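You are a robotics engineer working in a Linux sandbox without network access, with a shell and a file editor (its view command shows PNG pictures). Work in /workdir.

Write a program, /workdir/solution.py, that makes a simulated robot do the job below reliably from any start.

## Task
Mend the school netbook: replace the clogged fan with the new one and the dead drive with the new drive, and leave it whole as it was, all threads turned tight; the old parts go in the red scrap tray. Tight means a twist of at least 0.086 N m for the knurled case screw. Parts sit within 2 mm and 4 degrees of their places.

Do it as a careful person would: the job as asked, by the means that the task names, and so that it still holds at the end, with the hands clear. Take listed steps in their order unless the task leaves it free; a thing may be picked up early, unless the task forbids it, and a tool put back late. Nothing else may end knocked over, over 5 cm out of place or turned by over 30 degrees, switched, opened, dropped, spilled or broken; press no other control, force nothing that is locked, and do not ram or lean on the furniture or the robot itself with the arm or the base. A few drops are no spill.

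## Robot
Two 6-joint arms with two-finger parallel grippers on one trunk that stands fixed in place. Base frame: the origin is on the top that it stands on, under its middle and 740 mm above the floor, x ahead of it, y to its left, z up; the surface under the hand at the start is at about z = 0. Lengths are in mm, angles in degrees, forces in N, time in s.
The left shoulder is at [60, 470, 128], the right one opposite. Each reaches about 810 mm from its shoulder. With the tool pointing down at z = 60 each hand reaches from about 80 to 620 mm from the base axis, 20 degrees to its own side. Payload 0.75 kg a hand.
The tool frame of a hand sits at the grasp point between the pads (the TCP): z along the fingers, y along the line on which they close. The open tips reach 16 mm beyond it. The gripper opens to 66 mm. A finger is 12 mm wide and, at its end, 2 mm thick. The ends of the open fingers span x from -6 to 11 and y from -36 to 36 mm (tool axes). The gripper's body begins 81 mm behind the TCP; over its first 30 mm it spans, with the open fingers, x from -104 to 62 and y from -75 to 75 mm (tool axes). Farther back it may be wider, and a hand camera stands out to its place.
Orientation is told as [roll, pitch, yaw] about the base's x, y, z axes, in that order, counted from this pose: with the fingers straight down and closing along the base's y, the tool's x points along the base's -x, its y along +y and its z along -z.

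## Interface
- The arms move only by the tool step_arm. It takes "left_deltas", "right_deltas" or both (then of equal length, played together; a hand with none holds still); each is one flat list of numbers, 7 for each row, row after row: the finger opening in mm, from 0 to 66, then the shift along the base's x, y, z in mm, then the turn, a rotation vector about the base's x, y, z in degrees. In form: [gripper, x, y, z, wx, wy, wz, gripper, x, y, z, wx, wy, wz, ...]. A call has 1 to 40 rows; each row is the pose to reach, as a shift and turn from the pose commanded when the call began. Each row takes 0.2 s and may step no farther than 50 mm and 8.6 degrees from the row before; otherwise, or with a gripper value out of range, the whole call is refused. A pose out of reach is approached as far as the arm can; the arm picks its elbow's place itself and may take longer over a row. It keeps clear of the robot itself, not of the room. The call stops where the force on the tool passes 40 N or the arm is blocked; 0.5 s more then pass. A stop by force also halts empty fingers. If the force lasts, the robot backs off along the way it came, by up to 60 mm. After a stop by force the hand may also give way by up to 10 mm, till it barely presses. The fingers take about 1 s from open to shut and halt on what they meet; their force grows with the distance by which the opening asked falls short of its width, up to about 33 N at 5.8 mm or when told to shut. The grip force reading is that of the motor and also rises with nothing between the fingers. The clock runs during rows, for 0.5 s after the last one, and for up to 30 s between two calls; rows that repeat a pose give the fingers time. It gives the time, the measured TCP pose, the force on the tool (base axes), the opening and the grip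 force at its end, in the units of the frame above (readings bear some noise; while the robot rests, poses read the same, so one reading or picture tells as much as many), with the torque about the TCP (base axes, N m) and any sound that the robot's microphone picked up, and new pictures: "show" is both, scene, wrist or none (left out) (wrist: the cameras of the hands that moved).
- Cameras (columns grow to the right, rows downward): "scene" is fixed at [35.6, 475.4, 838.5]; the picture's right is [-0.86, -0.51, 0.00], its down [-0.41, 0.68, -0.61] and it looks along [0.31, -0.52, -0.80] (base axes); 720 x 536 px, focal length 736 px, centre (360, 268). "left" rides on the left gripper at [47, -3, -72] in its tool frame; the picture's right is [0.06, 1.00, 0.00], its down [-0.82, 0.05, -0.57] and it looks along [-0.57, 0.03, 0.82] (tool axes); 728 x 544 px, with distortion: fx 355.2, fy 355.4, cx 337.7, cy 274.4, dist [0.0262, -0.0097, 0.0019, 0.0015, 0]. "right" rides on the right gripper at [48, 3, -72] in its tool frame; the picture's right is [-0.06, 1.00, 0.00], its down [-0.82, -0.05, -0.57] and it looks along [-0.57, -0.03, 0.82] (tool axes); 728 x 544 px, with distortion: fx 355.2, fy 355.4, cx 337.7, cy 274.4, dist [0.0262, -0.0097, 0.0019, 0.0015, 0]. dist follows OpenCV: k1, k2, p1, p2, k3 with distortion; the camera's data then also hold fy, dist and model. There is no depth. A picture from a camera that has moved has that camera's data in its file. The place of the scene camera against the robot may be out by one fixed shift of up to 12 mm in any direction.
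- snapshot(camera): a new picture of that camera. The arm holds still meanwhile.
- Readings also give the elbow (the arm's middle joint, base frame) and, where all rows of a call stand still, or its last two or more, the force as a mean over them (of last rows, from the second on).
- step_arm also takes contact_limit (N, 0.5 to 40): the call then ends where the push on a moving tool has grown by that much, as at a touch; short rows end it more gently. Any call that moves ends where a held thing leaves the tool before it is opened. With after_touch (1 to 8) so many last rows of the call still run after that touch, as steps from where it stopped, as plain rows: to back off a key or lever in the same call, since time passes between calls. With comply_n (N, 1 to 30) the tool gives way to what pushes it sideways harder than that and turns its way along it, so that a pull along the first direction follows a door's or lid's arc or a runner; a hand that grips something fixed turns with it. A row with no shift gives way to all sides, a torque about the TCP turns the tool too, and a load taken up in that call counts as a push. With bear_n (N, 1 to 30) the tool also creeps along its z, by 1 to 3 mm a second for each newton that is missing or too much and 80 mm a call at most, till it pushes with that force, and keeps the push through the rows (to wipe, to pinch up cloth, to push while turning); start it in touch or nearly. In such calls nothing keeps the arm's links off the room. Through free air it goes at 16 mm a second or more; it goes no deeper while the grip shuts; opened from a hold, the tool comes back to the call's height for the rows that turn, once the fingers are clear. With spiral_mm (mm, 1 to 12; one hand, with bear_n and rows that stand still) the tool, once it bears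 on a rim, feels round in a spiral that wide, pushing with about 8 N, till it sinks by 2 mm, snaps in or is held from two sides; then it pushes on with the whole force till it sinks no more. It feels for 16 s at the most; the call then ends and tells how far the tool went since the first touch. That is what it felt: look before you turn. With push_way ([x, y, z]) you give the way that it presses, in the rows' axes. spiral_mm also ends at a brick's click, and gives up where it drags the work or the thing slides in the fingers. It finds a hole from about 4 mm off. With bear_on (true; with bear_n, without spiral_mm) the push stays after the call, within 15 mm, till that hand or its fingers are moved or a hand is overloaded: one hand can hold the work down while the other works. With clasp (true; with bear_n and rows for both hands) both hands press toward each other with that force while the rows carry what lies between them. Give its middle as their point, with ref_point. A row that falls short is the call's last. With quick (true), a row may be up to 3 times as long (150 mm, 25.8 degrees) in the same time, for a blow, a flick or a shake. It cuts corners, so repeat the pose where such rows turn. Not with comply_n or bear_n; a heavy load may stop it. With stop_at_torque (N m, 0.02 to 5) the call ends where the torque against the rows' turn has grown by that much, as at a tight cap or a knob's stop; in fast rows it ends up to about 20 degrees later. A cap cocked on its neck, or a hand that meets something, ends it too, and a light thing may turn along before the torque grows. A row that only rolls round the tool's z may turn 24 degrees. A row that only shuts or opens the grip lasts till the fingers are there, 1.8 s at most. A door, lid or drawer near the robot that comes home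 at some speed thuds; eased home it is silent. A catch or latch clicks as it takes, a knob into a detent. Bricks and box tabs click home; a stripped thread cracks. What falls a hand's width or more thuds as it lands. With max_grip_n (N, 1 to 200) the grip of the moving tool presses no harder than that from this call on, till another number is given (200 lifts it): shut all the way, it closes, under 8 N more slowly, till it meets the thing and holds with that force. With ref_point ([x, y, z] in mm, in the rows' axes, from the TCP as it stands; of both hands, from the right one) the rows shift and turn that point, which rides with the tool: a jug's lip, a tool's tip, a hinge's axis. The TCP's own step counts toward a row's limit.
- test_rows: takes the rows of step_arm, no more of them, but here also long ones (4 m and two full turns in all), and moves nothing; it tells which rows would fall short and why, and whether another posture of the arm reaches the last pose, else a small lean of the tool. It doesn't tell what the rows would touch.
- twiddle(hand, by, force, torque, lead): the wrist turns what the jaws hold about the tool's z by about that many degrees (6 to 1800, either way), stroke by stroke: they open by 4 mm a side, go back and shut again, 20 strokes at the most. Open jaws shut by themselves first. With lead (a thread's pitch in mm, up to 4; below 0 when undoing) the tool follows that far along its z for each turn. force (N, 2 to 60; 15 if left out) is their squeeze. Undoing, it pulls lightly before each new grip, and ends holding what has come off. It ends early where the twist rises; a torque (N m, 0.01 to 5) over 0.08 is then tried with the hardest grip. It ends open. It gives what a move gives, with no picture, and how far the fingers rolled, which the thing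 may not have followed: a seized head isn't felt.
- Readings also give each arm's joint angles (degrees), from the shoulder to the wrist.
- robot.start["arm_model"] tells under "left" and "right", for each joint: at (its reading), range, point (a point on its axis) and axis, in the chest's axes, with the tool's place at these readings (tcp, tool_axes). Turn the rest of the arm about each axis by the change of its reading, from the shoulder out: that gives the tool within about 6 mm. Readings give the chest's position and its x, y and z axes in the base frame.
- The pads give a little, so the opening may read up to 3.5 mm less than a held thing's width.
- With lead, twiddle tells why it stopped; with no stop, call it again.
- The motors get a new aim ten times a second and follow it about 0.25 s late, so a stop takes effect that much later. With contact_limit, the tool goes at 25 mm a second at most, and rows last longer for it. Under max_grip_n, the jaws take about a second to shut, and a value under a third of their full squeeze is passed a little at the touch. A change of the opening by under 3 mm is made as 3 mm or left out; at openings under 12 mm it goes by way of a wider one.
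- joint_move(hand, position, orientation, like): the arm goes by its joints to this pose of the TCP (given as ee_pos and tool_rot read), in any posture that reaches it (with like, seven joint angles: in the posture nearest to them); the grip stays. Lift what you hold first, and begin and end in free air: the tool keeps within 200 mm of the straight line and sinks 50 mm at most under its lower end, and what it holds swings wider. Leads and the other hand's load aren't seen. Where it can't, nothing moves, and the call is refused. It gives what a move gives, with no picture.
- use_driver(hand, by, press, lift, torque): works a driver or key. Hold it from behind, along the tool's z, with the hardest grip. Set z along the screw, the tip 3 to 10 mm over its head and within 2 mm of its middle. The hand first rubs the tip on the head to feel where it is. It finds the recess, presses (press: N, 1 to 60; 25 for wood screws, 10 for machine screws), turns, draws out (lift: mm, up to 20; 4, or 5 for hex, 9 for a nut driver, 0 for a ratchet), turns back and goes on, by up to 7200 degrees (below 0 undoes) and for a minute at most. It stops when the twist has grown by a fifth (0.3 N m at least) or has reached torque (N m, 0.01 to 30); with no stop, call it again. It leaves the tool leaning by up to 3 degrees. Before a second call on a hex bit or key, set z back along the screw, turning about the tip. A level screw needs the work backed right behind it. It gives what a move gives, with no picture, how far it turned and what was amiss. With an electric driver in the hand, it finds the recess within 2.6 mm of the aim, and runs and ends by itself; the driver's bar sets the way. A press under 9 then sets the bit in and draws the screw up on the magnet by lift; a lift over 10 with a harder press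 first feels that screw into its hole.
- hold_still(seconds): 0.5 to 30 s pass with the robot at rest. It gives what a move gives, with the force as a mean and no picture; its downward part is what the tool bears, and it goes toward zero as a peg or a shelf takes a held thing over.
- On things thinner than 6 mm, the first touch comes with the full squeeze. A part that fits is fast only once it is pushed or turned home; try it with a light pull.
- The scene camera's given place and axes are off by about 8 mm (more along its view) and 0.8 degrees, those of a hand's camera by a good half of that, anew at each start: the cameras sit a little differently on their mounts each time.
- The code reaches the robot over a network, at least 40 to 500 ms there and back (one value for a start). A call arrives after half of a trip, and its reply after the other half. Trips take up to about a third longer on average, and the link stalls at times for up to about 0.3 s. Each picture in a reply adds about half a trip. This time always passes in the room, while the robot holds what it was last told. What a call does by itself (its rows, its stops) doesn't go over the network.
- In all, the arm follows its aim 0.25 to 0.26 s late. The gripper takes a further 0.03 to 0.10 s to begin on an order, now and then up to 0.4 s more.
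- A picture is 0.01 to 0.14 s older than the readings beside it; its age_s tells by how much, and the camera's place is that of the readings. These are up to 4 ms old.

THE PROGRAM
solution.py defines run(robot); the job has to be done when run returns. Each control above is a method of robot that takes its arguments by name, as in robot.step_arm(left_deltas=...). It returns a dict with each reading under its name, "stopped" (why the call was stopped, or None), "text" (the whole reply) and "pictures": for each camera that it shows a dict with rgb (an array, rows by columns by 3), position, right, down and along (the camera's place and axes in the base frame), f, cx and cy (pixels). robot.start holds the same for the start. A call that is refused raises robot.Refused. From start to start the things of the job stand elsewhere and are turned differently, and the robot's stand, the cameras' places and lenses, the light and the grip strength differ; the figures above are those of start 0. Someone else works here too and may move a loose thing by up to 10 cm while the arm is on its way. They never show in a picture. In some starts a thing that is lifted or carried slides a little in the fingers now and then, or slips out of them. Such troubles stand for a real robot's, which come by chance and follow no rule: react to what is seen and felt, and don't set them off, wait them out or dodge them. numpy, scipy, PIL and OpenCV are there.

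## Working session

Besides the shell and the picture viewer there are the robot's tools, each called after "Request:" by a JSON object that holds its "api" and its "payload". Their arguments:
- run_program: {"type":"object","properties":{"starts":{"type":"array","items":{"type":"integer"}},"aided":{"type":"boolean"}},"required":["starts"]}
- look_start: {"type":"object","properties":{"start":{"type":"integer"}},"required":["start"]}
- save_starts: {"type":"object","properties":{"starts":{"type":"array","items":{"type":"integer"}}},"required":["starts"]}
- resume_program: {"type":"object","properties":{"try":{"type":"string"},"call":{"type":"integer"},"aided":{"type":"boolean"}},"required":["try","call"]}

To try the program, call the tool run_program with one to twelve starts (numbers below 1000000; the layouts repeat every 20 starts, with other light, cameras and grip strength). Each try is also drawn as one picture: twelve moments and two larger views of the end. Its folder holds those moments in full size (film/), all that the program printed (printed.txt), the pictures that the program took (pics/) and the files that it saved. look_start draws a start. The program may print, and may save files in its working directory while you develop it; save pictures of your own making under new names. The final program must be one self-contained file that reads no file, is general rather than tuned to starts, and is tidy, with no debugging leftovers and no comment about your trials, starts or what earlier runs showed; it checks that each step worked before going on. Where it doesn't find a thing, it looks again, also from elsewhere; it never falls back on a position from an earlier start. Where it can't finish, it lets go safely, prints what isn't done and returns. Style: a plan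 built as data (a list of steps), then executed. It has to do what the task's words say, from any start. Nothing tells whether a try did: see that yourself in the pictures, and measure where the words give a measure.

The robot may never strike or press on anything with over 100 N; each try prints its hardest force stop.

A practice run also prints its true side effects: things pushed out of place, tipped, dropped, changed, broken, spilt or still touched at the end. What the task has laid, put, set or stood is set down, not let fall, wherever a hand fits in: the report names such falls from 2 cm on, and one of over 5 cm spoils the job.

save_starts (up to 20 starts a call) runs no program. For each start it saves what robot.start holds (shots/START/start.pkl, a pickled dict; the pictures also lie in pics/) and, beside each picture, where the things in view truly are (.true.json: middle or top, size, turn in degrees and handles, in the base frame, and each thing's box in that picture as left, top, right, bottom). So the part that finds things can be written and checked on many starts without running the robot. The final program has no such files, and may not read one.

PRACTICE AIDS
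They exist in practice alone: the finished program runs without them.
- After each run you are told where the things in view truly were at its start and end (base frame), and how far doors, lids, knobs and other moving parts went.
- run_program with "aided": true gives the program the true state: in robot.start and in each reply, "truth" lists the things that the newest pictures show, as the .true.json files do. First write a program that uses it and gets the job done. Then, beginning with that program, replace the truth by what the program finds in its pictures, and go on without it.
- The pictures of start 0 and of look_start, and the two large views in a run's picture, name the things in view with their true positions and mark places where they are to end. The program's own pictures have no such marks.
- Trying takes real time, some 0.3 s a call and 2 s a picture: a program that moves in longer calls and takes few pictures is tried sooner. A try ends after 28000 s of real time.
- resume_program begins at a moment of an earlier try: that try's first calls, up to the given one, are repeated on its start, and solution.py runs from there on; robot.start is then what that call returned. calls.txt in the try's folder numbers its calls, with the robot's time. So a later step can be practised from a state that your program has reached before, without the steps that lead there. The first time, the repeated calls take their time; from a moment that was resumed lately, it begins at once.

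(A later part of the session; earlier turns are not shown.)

```bash
cd /workdir && cat src/40_arm.py
```

```text
# ---------------------------------------------------------------- the arms

JOINTS = [0, 1, 3, 4, 5, 6]
STIFFNESS = np.array([0.75, 4.6, 3.96, 0.18, 0.65, 0.18])
SCATTER = np.array([0.07, 0.08, 0.08, 0.08, 0.08, 0.15])
FINGERTIPS = (3.5, 0.0, TIP)
OPEN = 66.0


class Trouble(Exception):
    """A step did not work out."""


def difference(a, b):
    """Shift and turn that take pose b to pose a."""
    return np.r_[a[:3, 3] - b[:3, 3], turn_vector(a[:3, :3] @ b[:3, :3].T)]


def shifted(a, x=0.0, y=0.0, z=0.0):
    return pose((x, y, z)) @ a


class Arm:
    """The joint chain as it is told, and its true form as the hand's pictures reveal it.

    The true form has a small twist at the base and at each link, and one more at the tool that
    holds only near the last picture. A Kalman filter keeps these twists.
    """

    def __init__(self, model, chest):
        frames = [chest @ pose(model["point"][0])]
        for j in JOINTS:
            z = np.array(model["axis"][j]) / np.linalg.norm(model["axis"][j])
            x = np.cross(z, np.eye(3)[np.argmin(np.abs(z))])
            x /= np.linalg.norm(x)
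            frames.append(chest @ pose(model["point"][j], np.c_[x, np.cross(z, x), z]))
        tool = chest @ pose(model["tcp"], Rotation.from_matrix(np.array(model["tool_axes"]).T).as_matrix())
        self.links = [frames[0]] + [inv(a) @ b for a, b in zip(frames, frames[1:] + [tool])]
        self.zero = np.array(model["at"])[JOINTS]
        self.limits = np.array(model["range"])[JOINTS]
        self.base = np.eye(4)
        self.twists = np.zeros((8, 6))
        sigma = np.tile([0.35, 0.35, 0.35, 0.07, 0.07, 0.07], (8, 1))
        sigma[0] = [16, 16, 3, 0.5, 0.5, 1.5]
        sigma[1:7, 5] = [0.4, 0.4, 0.4, 3, 3, 3]
        self.local = sigma[7] ** 2
        self.cov = np.diag(sigma.ravel() ** 2)
        self.bends = [np.eye(4)] * 8
        self.spin = np.sign(frames[-1][:3, 2] @ tool[:3, 2])

    @property
    def shoulder(self):
        return self.chain(self.zero, True)[0][:3, 3]

    def chain(self, angles, true):
        """The frames of the base, the six joints and the tool."""
        frames, at = [], self.base if true else np.eye(4)
        for k, link in enumerate(self.links):
            at = at @ link
            if 1 <= k <= 6:
                angle = np.radians(angles[k - 1] - self.zero[k - 1])
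                c, s = np.cos(angle), np.sin(angle)
                at = at @ np.array([[c, -s, 0, 0], [s, c, 0, 0], [0, 0, 1, 0], [0, 0, 0, 1]])
            if true:
                at = at @ self.bends[k]
            frames.append(at)
        return frames

    def tool(self, angles, true=True):
        return self.chain(angles, true)[-1]

    def solve(self, goal, angles, true=True):
        """Joint angles near the given ones for this pose, or None."""
        angles = np.array(angles, float)
        for _ in range(40):
            frames = np.array(self.chain(angles, true))
            error = difference(goal, frames[-1])
            if np.abs(error).max() < 0.005:
                return angles
            axes, levers = frames[1:7, :3, 2], frames[-1, :3, 3] - frames[1:7, :3, 3]
            jacobian = np.vstack([np.cross(axes, levers).T * np.pi / 180, axes.T])
            step = np.linalg.lstsq(jacobian, error, rcond=1e-4)[0]
            angles += step * min(1, 20 / np.abs(step).max())
        return None

    def posture(self, goal):
        """The joint angles with the elbow up and the wrist unflipped that give this pose, or None."""
        way = [p[:2, 3] - (self.base @ self.links[0])[:2, 3] for p in (self.tool(self.zero), goal)]
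        swing = wrap(np.degrees(np.arctan2(way[1][1], way[1][0]) - np.arctan2(way[0][1], way[0][0])))
        guess = np.array([self.zero[0] + swing * self.spin, 15, 90, 0, 75, 0])
        relative = self.tool(guess)[:3, :3].T @ goal[:3, :3]
        guess[5] = self.spin * np.degrees(np.arctan2(relative[1, 0] - relative[0, 1], relative[0, 0] + relative[1, 1]))
        angles = self.solve(goal, guess)
        if angles is not None:
            angles[5] = wrap(angles[5])
        return angles

    def effect(self, angles, point):
        """Shift of a point of the tool, and turn of the tool, for a degree of each joint."""
        frames = np.array(self.chain(angles, True))
        axes, levers = frames[1:7, :3, 2], moved(frames[-1], point) - frames[1:7, :3, 3]
        return np.vstack([np.cross(axes, levers).T * np.pi / 180, axes.T])

    def reach(self, angles):
        return np.linalg.norm(self.tool(angles, False)[:2, 3] - self.links[0][:2, 3])

    def stiction(self, angles):
        """How far each command has to lead its joint before the joint follows."""
        return np.array([0.28, 0.0016 * max(self.reach(angles), 300), 0.48, 0.12, 0.1, 0.35])

    def order(self, angles):
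        """The pose to ask for so that the arm, sagging under its own weight, aims at these angles."""
        return self.tool(angles - np.array([0, 0.0022 * self.reach(angles), 0.55, 0, 0, 0]), False)

    def sensitivity(self, angles):
        frames = self.chain(angles, True)
        return np.hstack([adjoint(inv(frames[-1]) @ frame) for frame in frames])

    def doubt(self, angles):
        """Covariance of the tool's pose, in the tool's frame."""
        jacobian = self.sensitivity(angles)
        return jacobian @ self.cov @ jacobian.T

    def learn(self, angles, seen, information):
        """Takes in a sighting of the tool's pose, whose information matrix is in the tool's frame."""
        before = self.twists.ravel().copy()
        for _ in range(3):
            jacobian = self.sensitivity(angles)
            miss = to_twist(inv(self.tool(angles)) @ seen) + jacobian @ (self.twists.ravel() - before)
            gain = self.cov @ jacobian.T @ np.linalg.solve(
                np.eye(6) + information @ jacobian @ self.cov @ jacobian.T, information)
            self.twists = (before + gain @ miss).reshape(8, 6)
            self.bends = [from_twist(twist) for twist in self.twists]
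        self.cov = self.cov - gain @ jacobian @ self.cov
        self.cov = (self.cov + self.cov.T) / 2

    def fade(self, keep):
        self.twists[7] *= keep
        self.bends[7] = from_twist(self.twists[7])
        self.cov[42:] *= keep
        self.cov[:, 42:] *= keep
        self.cov[42:, 42:] += np.diag(self.local) * (1 - keep ** 2)


class Hand:
    """Moves one hand through true poses in the bench frame, making up for the joints' stiction.

    The lead is how far each joint's command lies ahead of the joint.
    """

    def __init__(self, robot, name):
        self.robot, self.name = robot, name
        self.side = 1 if name == "left" else -1
        start = robot.start
        self.arm = Arm(start["arm_model"][name], pose(start["chest position"], np.array(start["chest axes"]).T))
        self.angles = self.arm.zero
        self.lead = np.zeros(6)
        self.grip = OPEN
        self.load = None
        self.read(start)
        view = View(start["pictures"][name])
        self.mount = inv(self.arm.tool(self.angles, False)) @ view.told
        fingers = Fit(view, finger_outline(self.width), inv(self.mount), spread(4, 0.5, self.mount))
        if fingers.share > 0.5:
            self.mount = inv(fingers.at)

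    @property
    def at(self):
        return self.arm.tool(self.angles)

    @property
    def wrist(self):
        """How far the last joint has rolled the tool, clockwise."""
        return self.angles[5] * self.arm.spin

    def read(self, reply):
        name = self.name
        self.reply = reply
        told = pose(reply[name + "_ee_pos"],
                    Rotation.from_euler("xyz", reply[name + "_tool_rot"], degrees=True).as_matrix() @ DOWN)
        coarse = np.array(reply[name + "_joint angles"])[JOINTS]
        fine = self.arm.solve(told, coarse, False)
        angles = coarse if fine is None else fine
        self.arm.fade(0.9 * np.exp(-np.abs(angles - self.angles).max() / 10))
        self.angles = angles
        self.width = reply[name + "_width"]

    def step(self, rows, **options):
        """One call of the robot. Tells why it was stopped, if it was."""
        try:
            self.read(self.robot.step_arm(**{self.name + "_deltas": np.ravel(rows).round(4).tolist()}, **options))
        except self.robot.Refused as refusal:
            raise Trouble(f"a move of the {self.name} hand was refused: {refusal}") from refusal
        stopped = self.reply["stopped"]
        if stopped:
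            self.lead = np.zeros(6)
        if self.load and (self.width < self.load.width - 5 or "left the tool" in (stopped or "")):
            part, self.load = self.load, None
            part.put(part.at, None)
            part.astray = True
            raise Trouble(f"the {part.name} slipped out of the {self.name} hand")
        return stopped

    def play(self, commands, loaded=False, **options):
        """One call through these commanded joint angles."""
        origin = self.arm.order(self.angles + self.lead)
        stopped = self.step([[self.grip, *difference(self.arm.order(command), origin)] for command in commands], **options)
        if not stopped:
            self.lead = commands[-1] - self.angles
        if not loaded:
            self.lead = self.free_lead()
        return stopped

    def free_lead(self):
        stiction = self.arm.stiction(self.angles)
        return np.clip(self.lead, -stiction, stiction)

    def easing(self, command):
        """Commands in short steps from the present one to this one, which is then held."""
        begin = self.angles + self.lead
        way = difference(self.arm.tool(command, False), self.arm.tool(begin, False))
        count = int(max(np.linalg.norm(way[:3]) / 12, np.linalg.norm(way[3:]) / 4)) + 1
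        return [begin + (command - begin) * min(k / count, 1) for k in range(1, count + 2)]

    def path(self, at, angles, goal, pace):
        """Poses on the straight line to the goal, rolling the way that the wrist has room for."""
        relative = at[:3, :3].T @ goal[:3, :3]
        roll = np.degrees(np.arctan2(relative[1, 0] - relative[0, 1], relative[0, 0] + relative[1, 1]))
        end = self.arm.posture(goal)
        if end is not None:
            roll += 360 * np.round((end[5] - angles[5]) * self.arm.spin / 360 - roll / 360)
        lean = turn_vector(relative @ turn((0, 0, -roll)))
        shift = goal[:3, 3] - at[:3, 3]
        count = int(np.ceil(max(np.linalg.norm(shift) / pace, np.hypot(np.linalg.norm(lean), roll) / 6.5) - 0.01))
        return [pose(at[:3, 3] + share * shift, at[:3, :3] @ turn(share * lean) @ turn((0, 0, share * roll)))
                for share in np.linspace(0, 1, max(count, 1) + 1)[1:]]

    def move(self, *goals, pace=30.0, rest=1, **options):
        """Straight lines through these poses; pace is in mm a row."""
        commands, at, angles, lead = [], self.at, self.angles, self.free_lead()
        for goal in goals:
            for at in self.path(at, angles, goal, pace):
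                station = self.arm.solve(at, angles)
                if station is None:
                    raise Trouble(f"the {self.name} hand can't reach {goal[:3, 3].round()}")
                step = station - angles
                lead = lead + (np.sign(step) * self.arm.stiction(station) - lead) * np.clip(np.abs(step) / 0.1, 0, 1) ** 2
                angles = station
                commands.append(station + lead)
        if np.abs(self.lead - self.free_lead()).max() > 0.3:
            commands[:1] = self.easing(commands[0])[:-1]
        commands += commands[-1:] * rest
        while len(commands) > 40:
            if self.play(commands[:24], loaded=True):
                return self.reply["stopped"]
            commands = commands[24:]
        return self.play(commands, **options)

    def fingers(self, opening):
        self.grip = float(opening)
        self.step([[self.grip, 0, 0, 0, 0, 0, 0]] * 2)

    def relax(self):
        """Takes the leads back, so that the hand neither presses nor creeps."""
        self.play(self.easing(self.angles))

    def miss(self, goal, point=FINGERTIPS):
        """The shift of a point of the tool, and the turn, that would take the tool to the goal."""
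        at = self.at
        return np.r_[moved(goal, point) - moved(at, point), difference(goal, at)[3:]]

    def nudge(self, goal, point, tolerance):
        """One small step, made with those joints that bring the most gain for their scatter."""
        effect = self.arm.effect(self.angles, point) / tolerance[:, None]
        wanted = self.miss(goal, point) / tolerance
        lead, stiction = self.free_lead(), self.arm.stiction(self.angles)
        choices = []
        for used in itertools.product((0, 1), repeat=6):
            step = np.linalg.lstsq(effect * used, wanted, rcond=1e-6)[0] * used
            scatter = (SCATTER ** 2 + (0.1 * (np.sign(step) * stiction - lead)) ** 2) * used
            choices.append((((effect @ step - wanted) ** 2).sum() + 0.7 * (effect ** 2 @ scatter).sum(), step))
        step = min(choices[1:], key=lambda choice: choice[0])[1]
        return self.play(self.easing(self.angles + step + np.where(step != 0, np.sign(step) * stiction, 0.7 * lead)))

    def settle(self, goal, point=FINGERTIPS, aside=0.7, height=1.2, lean=1.0, twist=0.8, tries=14):
        """Corrects until a point of the tool is where it would be at the goal."""
        tolerance = np.array([aside, aside, height, lean, lean, twist])
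        for count in range(tries + 1):
            miss = self.miss(goal, point) / tolerance
            worst = max(np.hypot(*miss[:2]), abs(miss[2]), np.hypot(*miss[3:5]), abs(miss[5]))
            if worst < 1 + 0.1 * max(0, count - tries / 2):
                return True
            far = np.abs(self.miss(goal, point)[:3]).max() > 6
            if count == tries or (self.move(goal, pace=10) if far else self.nudge(goal, point, tolerance)):
                return False

    def exert(self, force):
        """Pushes with this force on what the fingertips touch; it stays so until the hand is moved."""
        lead = self.arm.effect(self.angles, FINGERTIPS)[:3].T @ force * 0.18 / np.pi / STIFFNESS
        lead += self.arm.stiction(self.angles) * np.clip(lead / 0.1, -1, 1)
        return self.play(self.easing(self.angles + lead), loaded=True)

    def push(self, goal):
        """The force that the leads give on the straight way to the goal, beyond what the joints' friction takes."""
        way = self.miss(goal)[:3]
        step = np.linalg.solve(self.arm.effect(self.angles, FINGERTIPS), np.r_[way / np.linalg.norm(way), 0, 0, 0])
        return STIFFNESS * (self.lead - np.sign(step) * self.arm.stiction(self.angles)) @ np.radians(step) * 1000

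    def drag(self, goal, way, most, step=3.0, point=FINGERTIPS, steer=True):
        """Works up (way 1) or down (-1) to a goal, asking a little more each time, until it stalls against the most.

        Without steer it doesn't press sideways when it stalls.
        """
        beyond, before = shifted(goal, z=100 * way), None
        for _ in range(60):
            miss = self.miss(goal, point)
            left = way * miss[2]
            if left < 0.5:
                return True
            stalled = before is not None and before - left < 1
            if stalled and self.push(beyond) > most:
                break
            miss = (miss - np.clip(miss, -0.25, 0.25)) * (steer or not stalled)
            miss[2] = way * min(left, step)
            effect = self.arm.effect(self.angles, point)
            lead = self.lead
            if before is None:
                lead = np.clip(np.linalg.solve(effect, [0, 0, way, 0, 0, 0]) / 0.02, -1, 1) * self.arm.stiction(self.angles)
            before = left
            if self.play(self.easing(self.angles + np.linalg.solve(effect, miss) + lead), loaded=True):
                break
        return False

    def roll(self, by, advance=0.0, pace=22.0, regrip=None, **options):
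        """Turns the tool clockwise about its own z while it advances along it; pace is in degrees a row.

        With regrip, the fingers are shut for the turn, then open that wide and turn back.
        """
        count = int(abs(by) / pace) + 1
        shares = np.arange(count + 1) / count
        axis = self.arm.order(self.angles + self.lead)[:3, 2]
        rows = [[0 if regrip else self.grip, *axis * advance * share, *axis * by * share] for share in [*shares, 1]]
        if regrip:
            rows += [[regrip, *axis * advance, *axis * by * share] for share in [*shares[::-1], 0]]
        return self.step(rows, **options)
```

```bash
cd /workdir && cat src/50_things.py src/60_bench.py
```

```text
# ---------------------------------------------------------------- the things of the job
# The bench frame has its origin on the table under the netbook's cleats, x away from the robot.
# A part's own frame lies in the middle of its underside. Bodies are boxes: x0, x1, y0, y1, z0, z1.

BOARD_TOP, FITTINGS_TOP = 12.0, 22.0
BOARD = np.vstack([box(-154.3, 144, -379, 379, BOARD_TOP, BLUE, 0.6, 12),
                   box(-146.9, 136.8, -371.9, 371.9, BOARD_TOP, STRIPE, 0.1, 10, 10),
                   line((-108.9, 42, 21.9), (-108.9, -42, 21.9), LIGHT, 0.3, 5),
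                   *[ring(-89.9, y, 22.15, radius, kind, 0.1, 16)
                     for y in (190.1, 245.1) for radius, kind in ((8.55, LIGHT), (3.97, DARK))]])
BOARD_BODIES = [(-154, 144, -379, 379, 0, 11.5), (-108.5, 108.5, -50, 50, 0, 21.5), (-30, 30, -142, 142, 0, 21.5),
                (-98.4, -81.4, 181.6, 198.6, 0, 21.5), (-98.4, -81.4, 236.6, 253.6, 0, 21.5)]
NETBOOK = np.vstack([box(-99, 99, -131.8, 131.8, 47.6, LIGHT, 1.0, 10, 15),
                     box(46.05, 90, -95, 95, 49.6, DARK, 0.2, 4, 2),
                     box(79, 88, -60, 80, 31.7, DARK, 0.2, 5, sides="n"),
                     box(-87.9, 40.95, -117.9, 117.9, 47.85, GROOVE, 0.25, 4, 3),
                     box(-75, 25, -88, 88, 47, DARK, 0.1, 3.5, 2),
                     *[ring(-68, y, 47, 2, DARK, 0.1, 10) for y in (-103, 103)]])
NETBOOK_BODIES = [(-97, 97, -130, 130, 12, 31), (-97, -76, -130, 130, 12, 46), (26, 45, -130, 130, 12, 46),
                  (91, 97, -130, 130, 12, 47), (-97, 97, 96, 130, 12, 46), (-97, 97, -130, -96, 12, 46)]
COVER = np.vstack([*[line((-39, y, 2.9), (-20, y, 2.9), GROOVE, 0.2, 6) for y in range(24, 73, 4)],
                   *[line((-41.5, y + 1, 2.9), (-41.5, y - 1, 2.9), DARK, 0.5) for y in range(24, 73, 4)],
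                   *[line((-17, y - 1, 2.9), (-17, y + 1, 2.9), DARK, 0.1) for y in range(24, 73, 4)],
                   box(-7.6, 7.6, -54.6, 54.6, 13.7, ANY, 0.4, 4, 4.5)])
COVER_SEAM = box(-64.5, 64.75, -118.05, 118.05, 3, GROOVE, 0.2, 4, 3)
COVER_EDGE = box(-64, 64, -117.5, 117.5, 3, ANY, 0.2, 3, 3)
COVER_ENDS = box(-64, 64, -117.5, 117.5, 3, ANY, 0.2, 3, 3, "rl")
BATTERY = box(-20, 20, -85, 85, 30.5, DARK, 0.1, 3)
BATTERY_EDGE = box(-26.6, 26.6, -93.9, 93.9, 29.5, LIGHT, 0.6, 8, 6)
SCREW = np.vstack([ring(0, 0, 18.3, 7.35, LIGHT, 0.15), ring(0, 0, 17.3, 8.85, KNURL, 0.25),
                   ring(0, 0, 8.5, 8.75, KNURL, 0.25)])
SCREW_SIDES = np.vstack([line((0, 8.8, 8.5), (0, 8.8, 17.3), KNURL, 0.25, 1.7),
                         line((0, -8.8, 17.3), (0, -8.8, 8.5), KNURL, 0.25, 1.7),
                         line((0, 1.9, 0), (0, 1.9, 7.5), ANY, 0.25, 1.8), line((0, -1.9, 7.5), (0, -1.9, 0), ANY, 0.25, 1.8)])
HEAD = np.array([0, 0, 13.0])
FACE = np.array([ring(0, 0, 0, radius, ANY)[:, :3] for radius in (1.2, 5.5)])
SCREW_BODIES = [(-a, a, -b, b, 8.6, 17.2) for a, b in ((8.3, 2.2), (7.4, 4.3), (6.1, 6.1), (4.3, 7.4), (2.2, 8.3))]
FAN = np.vstack([ring(0, -5, 9.85, 15.8, DARK, 0.1, 28), ring(0, -5, 9.85, 7, LIGHT, 0.3, 14),
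                 box(-25.05, 25.05, -26, 18, 9.85, LIGHT, 0.12, 3, 4, "nrf")])
FAN_FINS = np.vstack([line((22, 18.1, 9.85), (-22, 18.1, 9.85), LIGHT, 0.2),
                      line((-22, 18.1, 9.85), (22, 18.1, 9.85), RED, 0.5)])
DRIVE = np.vstack([box(-26.7, 26.7, -35.6, 35.6, 7.9, LIGHT, 0.25, 3.5, 3),
                   box(-17, 17, -41.5, -37.4, 6.9, RED, 0.3)])
DEAD_LABEL = np.vstack([box(10, 23, -30, 30, 7.9, DARK, 0.1, 3.5),
                        box(-23, 10, -30, 30, 7.9, LIGHT, 0.1, 3.5, 1, "nrl")])
NEW_LABEL = box(10.3, 23.1, -30.2, 29.8, 8, BLUE, 0.2, 3)
TRAY = box(-55.4, 55.4, -80.5, 80.5, 21, RED, 1.5, 6, 10)
TRAY_BODIES = [(-54, -52, -78, 78, 0, 19), (52, 54, -78, 78, 0, 19), (-53, 53, -79, -77, 0, 19), (-53, 53, 77, 79, 0, 19)]
GRIPPER_BODIES = [(-30, 25, -48, 48, -81, -15), (30, 72, -25, 25, -81, -60), (-104, 62, -75, 75, -200, -81)]


def gripper_bodies(width):
    half = width / 2
    return [(-2, 9, -half - 4, half + 4, 5, TIP), (-12, 15, -half - 13, half + 13, -15, 5), *GRIPPER_BODIES]


Site = namedtuple("Site", "base place depth play push pull")
Site.__doc__ = """A place for a part, in the frame of a base thing: how deep the part sinks into it and how far off
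it may lie there (mm), and how hard it is pushed in and pulled out at the most (N)."""
SITES = {
    "battery bay": Site("netbook", flat(62.5, 0, 32), 18, 1.8, 20, 35),
    "cover recess": Site("netbook", flat(-23.5, 0, 47), 3, 1.8, 8, 8),
    "fan pocket": Site("netbook", flat(-25, 50, 36), 6, 1.8, 7, 10),
    "drive pocket": Site("netbook", flat(-25, -34.85, 36), 6, 1.8, 7, 10),
    "left hole": Site("netbook", flat(-68, 103, 46.8), 3.2, 2, 4, 10),
    "right hole": Site("netbook", flat(-68, -103, 46.8), 3.2, 2, 4, 10),
    "near holder": Site("board", flat(-89.9, 190.1, 14.8), 7.3, 2.5, 4, 8),
    "far holder": Site("board", flat(-89.9, 245.1, 14.8), 7.3, 2.5, 4, 8),
    "fan pedestal": Site("board", flat(65, -200, 20), 0, 10, 3, 10),
    "drive pedestal": Site("board", flat(65, -301.7, 20), 0, 10, 3, 10),
    "tray's left half": Site("tray", flat(0, 42, 4), 0, 10, 3, 10),
    "tray's right half": Site("tray", flat(0, -30, 4), 0, 10, 3, 10),
    "board's free corner": Site("board", flat(-68, -265, BOARD_TOP), 0, 10, 3, 10),
    "middle of the table": Site("table", flat(-205, 535, 0), 0, 10, 3, 10),
    "table": Site("table", flat(-228, 300, 0, 20), 0, 10, 3, 15),
}
THREAD, PITCH = 4.8, 0.8


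class Thing:
    """Something on the bench: how it looks, what it hides, and where it is thought to be.

    Its place is given in the frame of its holder, which is a hand, another thing or, if None, the bench.
    It looks the same when turned by its period. Its outline has extra lines when it is loose, seated or held.
    """
    sure = 0.7  # the share of its outline that has to show for a find in a new place

    def __init__(self, name, outline, bodies, place, period=360, loose=None, seated=None, held=None):
        self.name, self.bodies, self.place, self.holder, self.period = name, bodies, place, None, period
        self.astray, self.doubt, self.leads = False, RESTING, []
        self.looks = [outline if extra is None else np.vstack([outline, extra]) for extra in (loose, seated, held)]

    @property
    def at(self):
        return self.place if self.holder is None else self.holder.at @ self.place

    @property
    def middle(self):
        return moved(self.at, np.reshape(self.bodies, (-1, 3, 2)).mean((0, 2)))

    @property
    def outline(self):
        loose, seated, held = self.looks
        return loose if self.holder is None else seated if self.holder.name == "netbook" else held

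    def seen_from(self, eye):
        """The outline for an eye at this point of the thing's own frame."""
        return self.outline

    def matches(self, view, fit):
        """Whether a fit of the thing's outline shows the thing."""
        return fit.share > 0.6 and len(fit.agreeing) >= min(24, 0.5 * len(self.outline))

    @staticmethod
    def alike(a, b):
        """Whether two sightings tell of the same pose."""
        off = difference(a, b)
        return np.linalg.norm(off[:3]) < 10 and np.linalg.norm(off[3:]) < 12

    def put(self, at, holder):
        self.place = at if holder is None else inv(holder.at) @ at
        self.holder = holder


class Part(Thing):
    """A thing that the hands move. It is gripped across its x at some height, with some room for the open fingers."""

    def __init__(self, name, outline, bodies, site, width, room, grip_height, **looks):
        super().__init__(name, outline, bodies, SITES[site].place, **looks)
        self.site, self.width, self.grip_height = SITES[site], width, grip_height
        self.opening = min(OPEN, width + room)

    @property
    def top(self):
        return moved(self.at, self.outline[:, :3])[:, 2].max()


class Screw(Part):
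    """A knurled screw, with the holder in which it waits. Its outline changes with the side that it shows."""
    sure = 0.78

    def __init__(self, name, site, stand):
        super().__init__(name, SCREW, SCREW_BODIES, site, 17, 13, 10.8)
        self.stand = SITES[stand]
        self.place = shifted(self.place, z=-THREAD)

    def matches(self, view, fit):
        """An empty holder has much the same outline, but a dark bore in the middle of its face."""
        eye = inv(fit.at)[:3, 3] - HEAD
        face = FACE + HEAD + (0, 0, 5 * np.sign(eye[2]))
        inner, outer = np.median(view.sample(view.project(moved(fit.at, face))).mean(-1), axis=1)
        plain = inner > 0.78 * outer or abs(eye[2]) < 0.45 * np.linalg.norm(eye)
        return plain and fit.share > 0.5 and len(fit.agreeing) > 15

    @staticmethod
    def alike(a, b):
        return np.linalg.norm(moved(a, HEAD) - moved(b, HEAD)) < 6 and a[:3, 2] @ b[:3, 2] > 0.94

    def seen_from(self, eye):
        x, y, z = eye - HEAD
        aside = np.hypot(x, y)
        cap, top, bottom = SCREW.reshape(3, -1, 8).copy()
        near = top[:, :2] @ (x, y) > 8.8 ** 2
        cap[near, 2] -= 0.8 * aside / np.hypot(aside, z)
        if z < 0:
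            rims = np.vstack([top[near], bottom[~near]]) * (1, 1, 1, -1, -1, -1, 1, 1)
        else:
            far = top[~near] if z > 0.6 * aside else top[:0]
            cap[~near, 6] = LIGHT if z > 0.6 * aside else ANY
            rims = np.vstack([cap, far, bottom[near]])
        sides = SCREW_SIDES[(SCREW_SIDES[:, 2] > 8.5) | ((8.5 - SCREW_SIDES[:, 2]) * aside > 8.8 * z)]
        return np.vstack([rims, placed(flat(0, 0, 0, np.degrees(np.arctan2(y, x))), sides[:len(sides) * (aside > 0.4 * abs(z))])])


def tipped(middle, yaw, angle):
    """The pose of a screw whose head's middle is here, turned by yaw and then tipped about its x."""
    return pose(middle, turn((0, 0, yaw)) @ turn((angle, 0, 0))) @ pose(-HEAD)


LIES = {0: 13.0, 42: 9.2, 90: 8.8, 180: 5.3}  # how far a fallen screw is tipped, and how high its head's middle then lies


def things():
    fan = dict(bodies=[(-25, 25, -26, 25, 0, 6)], width=50, room=8, grip_height=1.8)
    drive = dict(bodies=[(-26, 26, -35, 35, 0, 6.5)], width=54, room=8, grip_height=1.8)
    found = {thing.name: thing for thing in [
        Thing("table", np.zeros((0, 8)), [], np.eye(4)),
        Thing("board", BOARD, BOARD_BODIES, np.eye(4)),
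        Thing("netbook", NETBOOK, NETBOOK_BODIES, np.eye(4)),
        Thing("tray", TRAY, TRAY_BODIES, flat(45, 260, BOARD_TOP), period=180),
        Part("cover", COVER, [(-65.5, 65.5, -119, 119, -0.5, 2.6), (-7, 7, -54, 54, 0, 13)], "cover recess",
             16, 20, 4.8, loose=COVER_EDGE, seated=COVER_SEAM, held=COVER_ENDS),
        Part("battery", BATTERY, [(-28, 29, -96, 96, 17, 28.5), (-15, 26, -93, 93, 0, 18)], "battery bay",
             54, 12, 20, period=180, loose=BATTERY_EDGE, held=BATTERY_EDGE),
        Screw("left screw", "left hole", "far holder"),
        Screw("right screw", "right hole", "near holder"),
        Part("clogged fan", FAN, site="fan pocket", **fan),
        Part("dead drive", np.vstack([DRIVE, DEAD_LABEL]), site="drive pocket", **drive),
        Part("new fan", np.vstack([FAN, FAN_FINS]), site="fan pedestal", **fan),
        Part("new drive", np.vstack([DRIVE, NEW_LABEL]), site="drive pedestal", **drive)]}
    for part in found.values():
        if isinstance(part, Part) and part.site.base == "netbook":
            part.holder = found["netbook"]
    return found


# ---------------------------------------------------------------- looking

class Bench:
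    """The two hands, the things, and the pictures that tie them together."""

    def __init__(self, robot):
        self.robot = robot
        self.hands = {name: Hand(robot, name) for name in ("left", "right")}
        self.things = things()
        self.netbook = self.things["netbook"]
        self.scene_camera = None
        self.working = None

    def where(self, site):
        return self.things[site.base].at @ site.place

    def showing(self, group, view, frame):
        """The samples of these things, in the given frame, that nothing hides from the view's camera."""
        eye = view.camera[:3, 3]
        outline = np.vstack([placed(thing.at, thing.seen_from(moved(inv(thing.at), eye))) for thing in group])
        bodies = [(thing.at, body) for thing in self.things.values() for body in thing.bodies]
        bodies += [(hand.at, body) for hand in self.hands.values() if hand is not view.hand
                   for body in gripper_bodies(hand.width)]
        hidden = np.any([behind(eye, outline[:, :3], *body) for body in bodies], axis=0)
        return placed(inv(frame), outline[~hidden])

    def with_riders(self, thing):
        return [other for other in self.things.values() if thing in (other, other.holder)]

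    def fit_landmarks(self, view, cov):
        """Lays the board and the netbook on a view whose camera has this covariance in the bench frame."""
        netbook = self.showing(self.with_riders(self.netbook), view, np.eye(4))
        netbook[:, 7] += 0.15
        outline = np.vstack([self.showing([self.things["board"]], view, np.eye(4)), netbook])
        return Fit(view, outline, inv(view.camera), cov)

    def find_board(self):
        """Finds the board in a scene picture and tells the arms roughly where it is."""
        view, fits = self.scene(), []
        for guess in candidates(view, view.told, BOARD[BOARD[:, 6] == BLUE], (330, 0, 0), 220, range(-45, 46, 3), 3, 3.0):
            view.camera = inv(guess) @ view.told
            fits.append(self.fit_landmarks(view, spread((8, 8, 10), (0.8, 0.8, 1.5))))
        fit = max(fits, key=lambda each: len(each.agreeing))
        if fit.share < 0.35:
            return False
        self.scene_camera = inv(fit.at)
        bench = view.told @ fit.at
        for hand in self.hands.values():
            hand.arm.base = inv(flat(*bench[:2, 3], 0, heading(bench)))
        return True

    def scene(self):
        view = View(self.robot.snapshot(camera="scene")["pictures"]["scene"])
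        view.hand, view.camera = None, self.scene_camera
        return view

    def view(self, hand):
        """A picture by this hand, from which the hand learns where it truly is."""
        view = View(self.robot.snapshot(camera=hand.name)["pictures"][hand.name])
        view.hidden = finger_mask(view, inv(hand.mount), hand.width)
        view.hand, view.camera = hand, hand.at @ hand.mount
        fit = self.fit_landmarks(view, carried(2 * hand.arm.doubt(hand.angles) + spread(0.3, 0.1), hand.at))
        view.fixed = fit.share > 0.55 and len(fit.agreeing) > 20
        if view.fixed:
            seen = inv(fit.at) @ inv(hand.mount)
            hand.arm.learn(hand.angles, seen, adjoint(seen).T @ fit.information @ adjoint(seen))
            view.camera = hand.at @ hand.mount
        return view

    def fit(self, view, thing, cov):
        """Lays a thing, with what rides on it, on a view; cov is that of its pose in its own frame."""
        return Fit(view, self.showing(self.with_riders(thing), view, thing.at), inv(view.camera) @ thing.at, cov)

    def sight(self, view, thing, cov):
        """Corrects a thing's place from a view. Tells whether it was seen."""
        fit = self.fit(view, thing, cov)
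        seen = thing.matches(view, fit)
        if seen:
            thing.put(view.camera @ fit.at, thing.holder)
        return seen

    def ground(self, points, without, margin=0.0):
        """The height of what lies under these points, or within a margin of them, but for one thing."""
        heights = np.zeros(len(points))
        for thing in self.things.values():
            for body in thing.bodies * (thing is not without):
                corners = moved(thing.at, cloud([body], np.inf))
                low, high = corners.min(0), corners.max(0)
                over = np.all((points[:, :2] > low[:2] - margin) & (points[:, :2] < high[:2] + margin), axis=1)
                heights[over] = np.maximum(heights[over], high[2])
        return heights

    def screw_guesses(self, view, screw, centre, radius):
        """The screws' sites round a centre, and for each way to lie the poses there that meet the most edges."""
        grey = cv2.GaussianBlur(paled(view.smooth), (0, 0), 2.0)
        slope = np.dstack(np.gradient(grey)[::-1]) / (grey[..., None] + 25)
        slope /= np.linalg.norm(slope, axis=2, keepdims=True) + 0.02
        to_camera = inv(view.camera)

        def best(spots, lie):
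            at = to_camera @ pose(spots.mean(0)) @ lie
            outline = screw.seen_from(inv(at)[:3, 3])
            pixels = view.project(moved(to_camera, spots[:, None] + moved(lie, outline[:, :3])))
            response = (view.sample(pixels, slope) * across(view, outline, at)[1]).sum(-1) * view.clear(pixels)
            kinds = outline[:, 6]
            score = np.select([kinds == KNURL, kinds == LIGHT], [-response, response], np.abs(response) - 0.2).mean(1)
            return -score.max(), pose(spots[score.argmax()]) @ lie

        tiles = []
        for offset in itertools.product(range(-radius, radius + 15, 30), repeat=2):
            spots = centre[:2] + offset + list(itertools.product(range(-14, 15, 2), repeat=2))
            spots = np.c_[spots, self.ground(spots, screw)]
            local = moved(to_camera, spots)
            tiles.append(spots[view.clear(view.project(local)) & (local[:, 2] > 40)])
        sites = [self.where(site) for name, site in SITES.items() if name.endswith(("hole", "holder"))]
        guesses = [at for at in sites if np.abs(at[:2, 3] - centre[:2]).max() < radius + 15]
        for angle, height in LIES.items():
            lies = [tipped((0, 0, height), yaw, angle) for yaw in range(0, 360, 20 if angle % 180 else 360)]
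            found = [each for spots in tiles if len(spots)
                     for each in sorted((best(spots, lie) for lie in lies), key=itemgetter(0))[:2]]
            guesses += [at for _, at in sorted(found, key=itemgetter(0))[:7]]
        return guesses

    def recognise(self, view, thing, centre, radius):
        """Looks for a thing anywhere round a centre, however it is turned. Tells whether it was found."""
        if isinstance(thing, Screw):
            guesses = [(at, self.along_sight(view, at, 2) + TOPPLED) for at in self.screw_guesses(view, thing, centre, radius)]
        else:
            yaws = heading(thing.at) + np.arange(-thing.period / 2, thing.period / 2, 5)
            guesses = [(at, self.along_sight(view, at, 10) + FALLEN) for level in (6, 20, 42)
                       for at in candidates(view, view.camera, thing.outline, (*centre[:2], level), radius, yaws)]
        eye = view.camera[:3, 3]
        twins = [other for other in self.things.values() if other.bodies is thing.bodies and other is not thing]
        best, score = None, 0
        for guess, cov in guesses:
            outline = thing.seen_from(moved(inv(guess), eye))
            fit = Fit(view, outline, inv(view.camera) @ guess, cov)
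            at = view.camera @ fit.at
            sight = moved(at @ inv(thing.at), thing.middle) - eye
            taken = any(np.linalg.norm(np.cross(sight, twin.middle - eye)) < 12 * np.linalg.norm(sight) for twin in twins)
            taken |= sum(thing.alike(at, lead) for lead in thing.leads) > 1
            enough = fit.share > thing.sure and len(fit.agreeing) > 0.55 * thing.sure * len(outline)
            enough &= thing.matches(view, fit)
            if enough and len(fit.agreeing) * fit.share > score and not taken and -6 < at[2, 3] < 75:
                best, score = at, len(fit.agreeing) * fit.share
        if best is not None:
            thing.put(best, None)
        return best is not None

    @staticmethod
    def along_sight(view, at, deviation):
        """Covariance of a pose whose distance from the camera is in doubt."""
        way = np.r_[moved(inv(at), view.camera[:3, 3]), 0, 0, 0]
        return np.outer(way, way) * deviation ** 2 / (way @ way)

    def look(self, hand):
        """A view by this hand, with the netbook's place in its cleats brought up to date."""
        view = self.view(hand)
        fit = self.fit(view, self.netbook, NUDGED)
        if fit.share > 0.6 and len(fit.agreeing) > 60 and hand.load is not self.things["cover"]:
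            self.netbook.place = view.camera @ fit.at
        return view


NUDGED = spread((0.6, 0.6, 0.001), (0.001, 0.001, 0.25))
RESTING = spread((2.5, 2.5, 0.6), (0.4, 0.4, 2.5))
GRIPPED = spread((0.3, 1.0, 0.6), (0.5, 0.3, 0.25))
RISEN = spread((0.5, 0.5, 3.0), 0.5)
STILL = spread(0.1, 0.1)
SLID = spread((0.3, 1.2, 3.0), (4.0, 0.4, 0.25))
FALLEN = spread(2.5, (4, 4, 3))
TOPPLED = spread(1.2, (7, 7, 0.1), pose(HEAD))
LET_GO = spread((2, 2, 1.5), 1.5)
```

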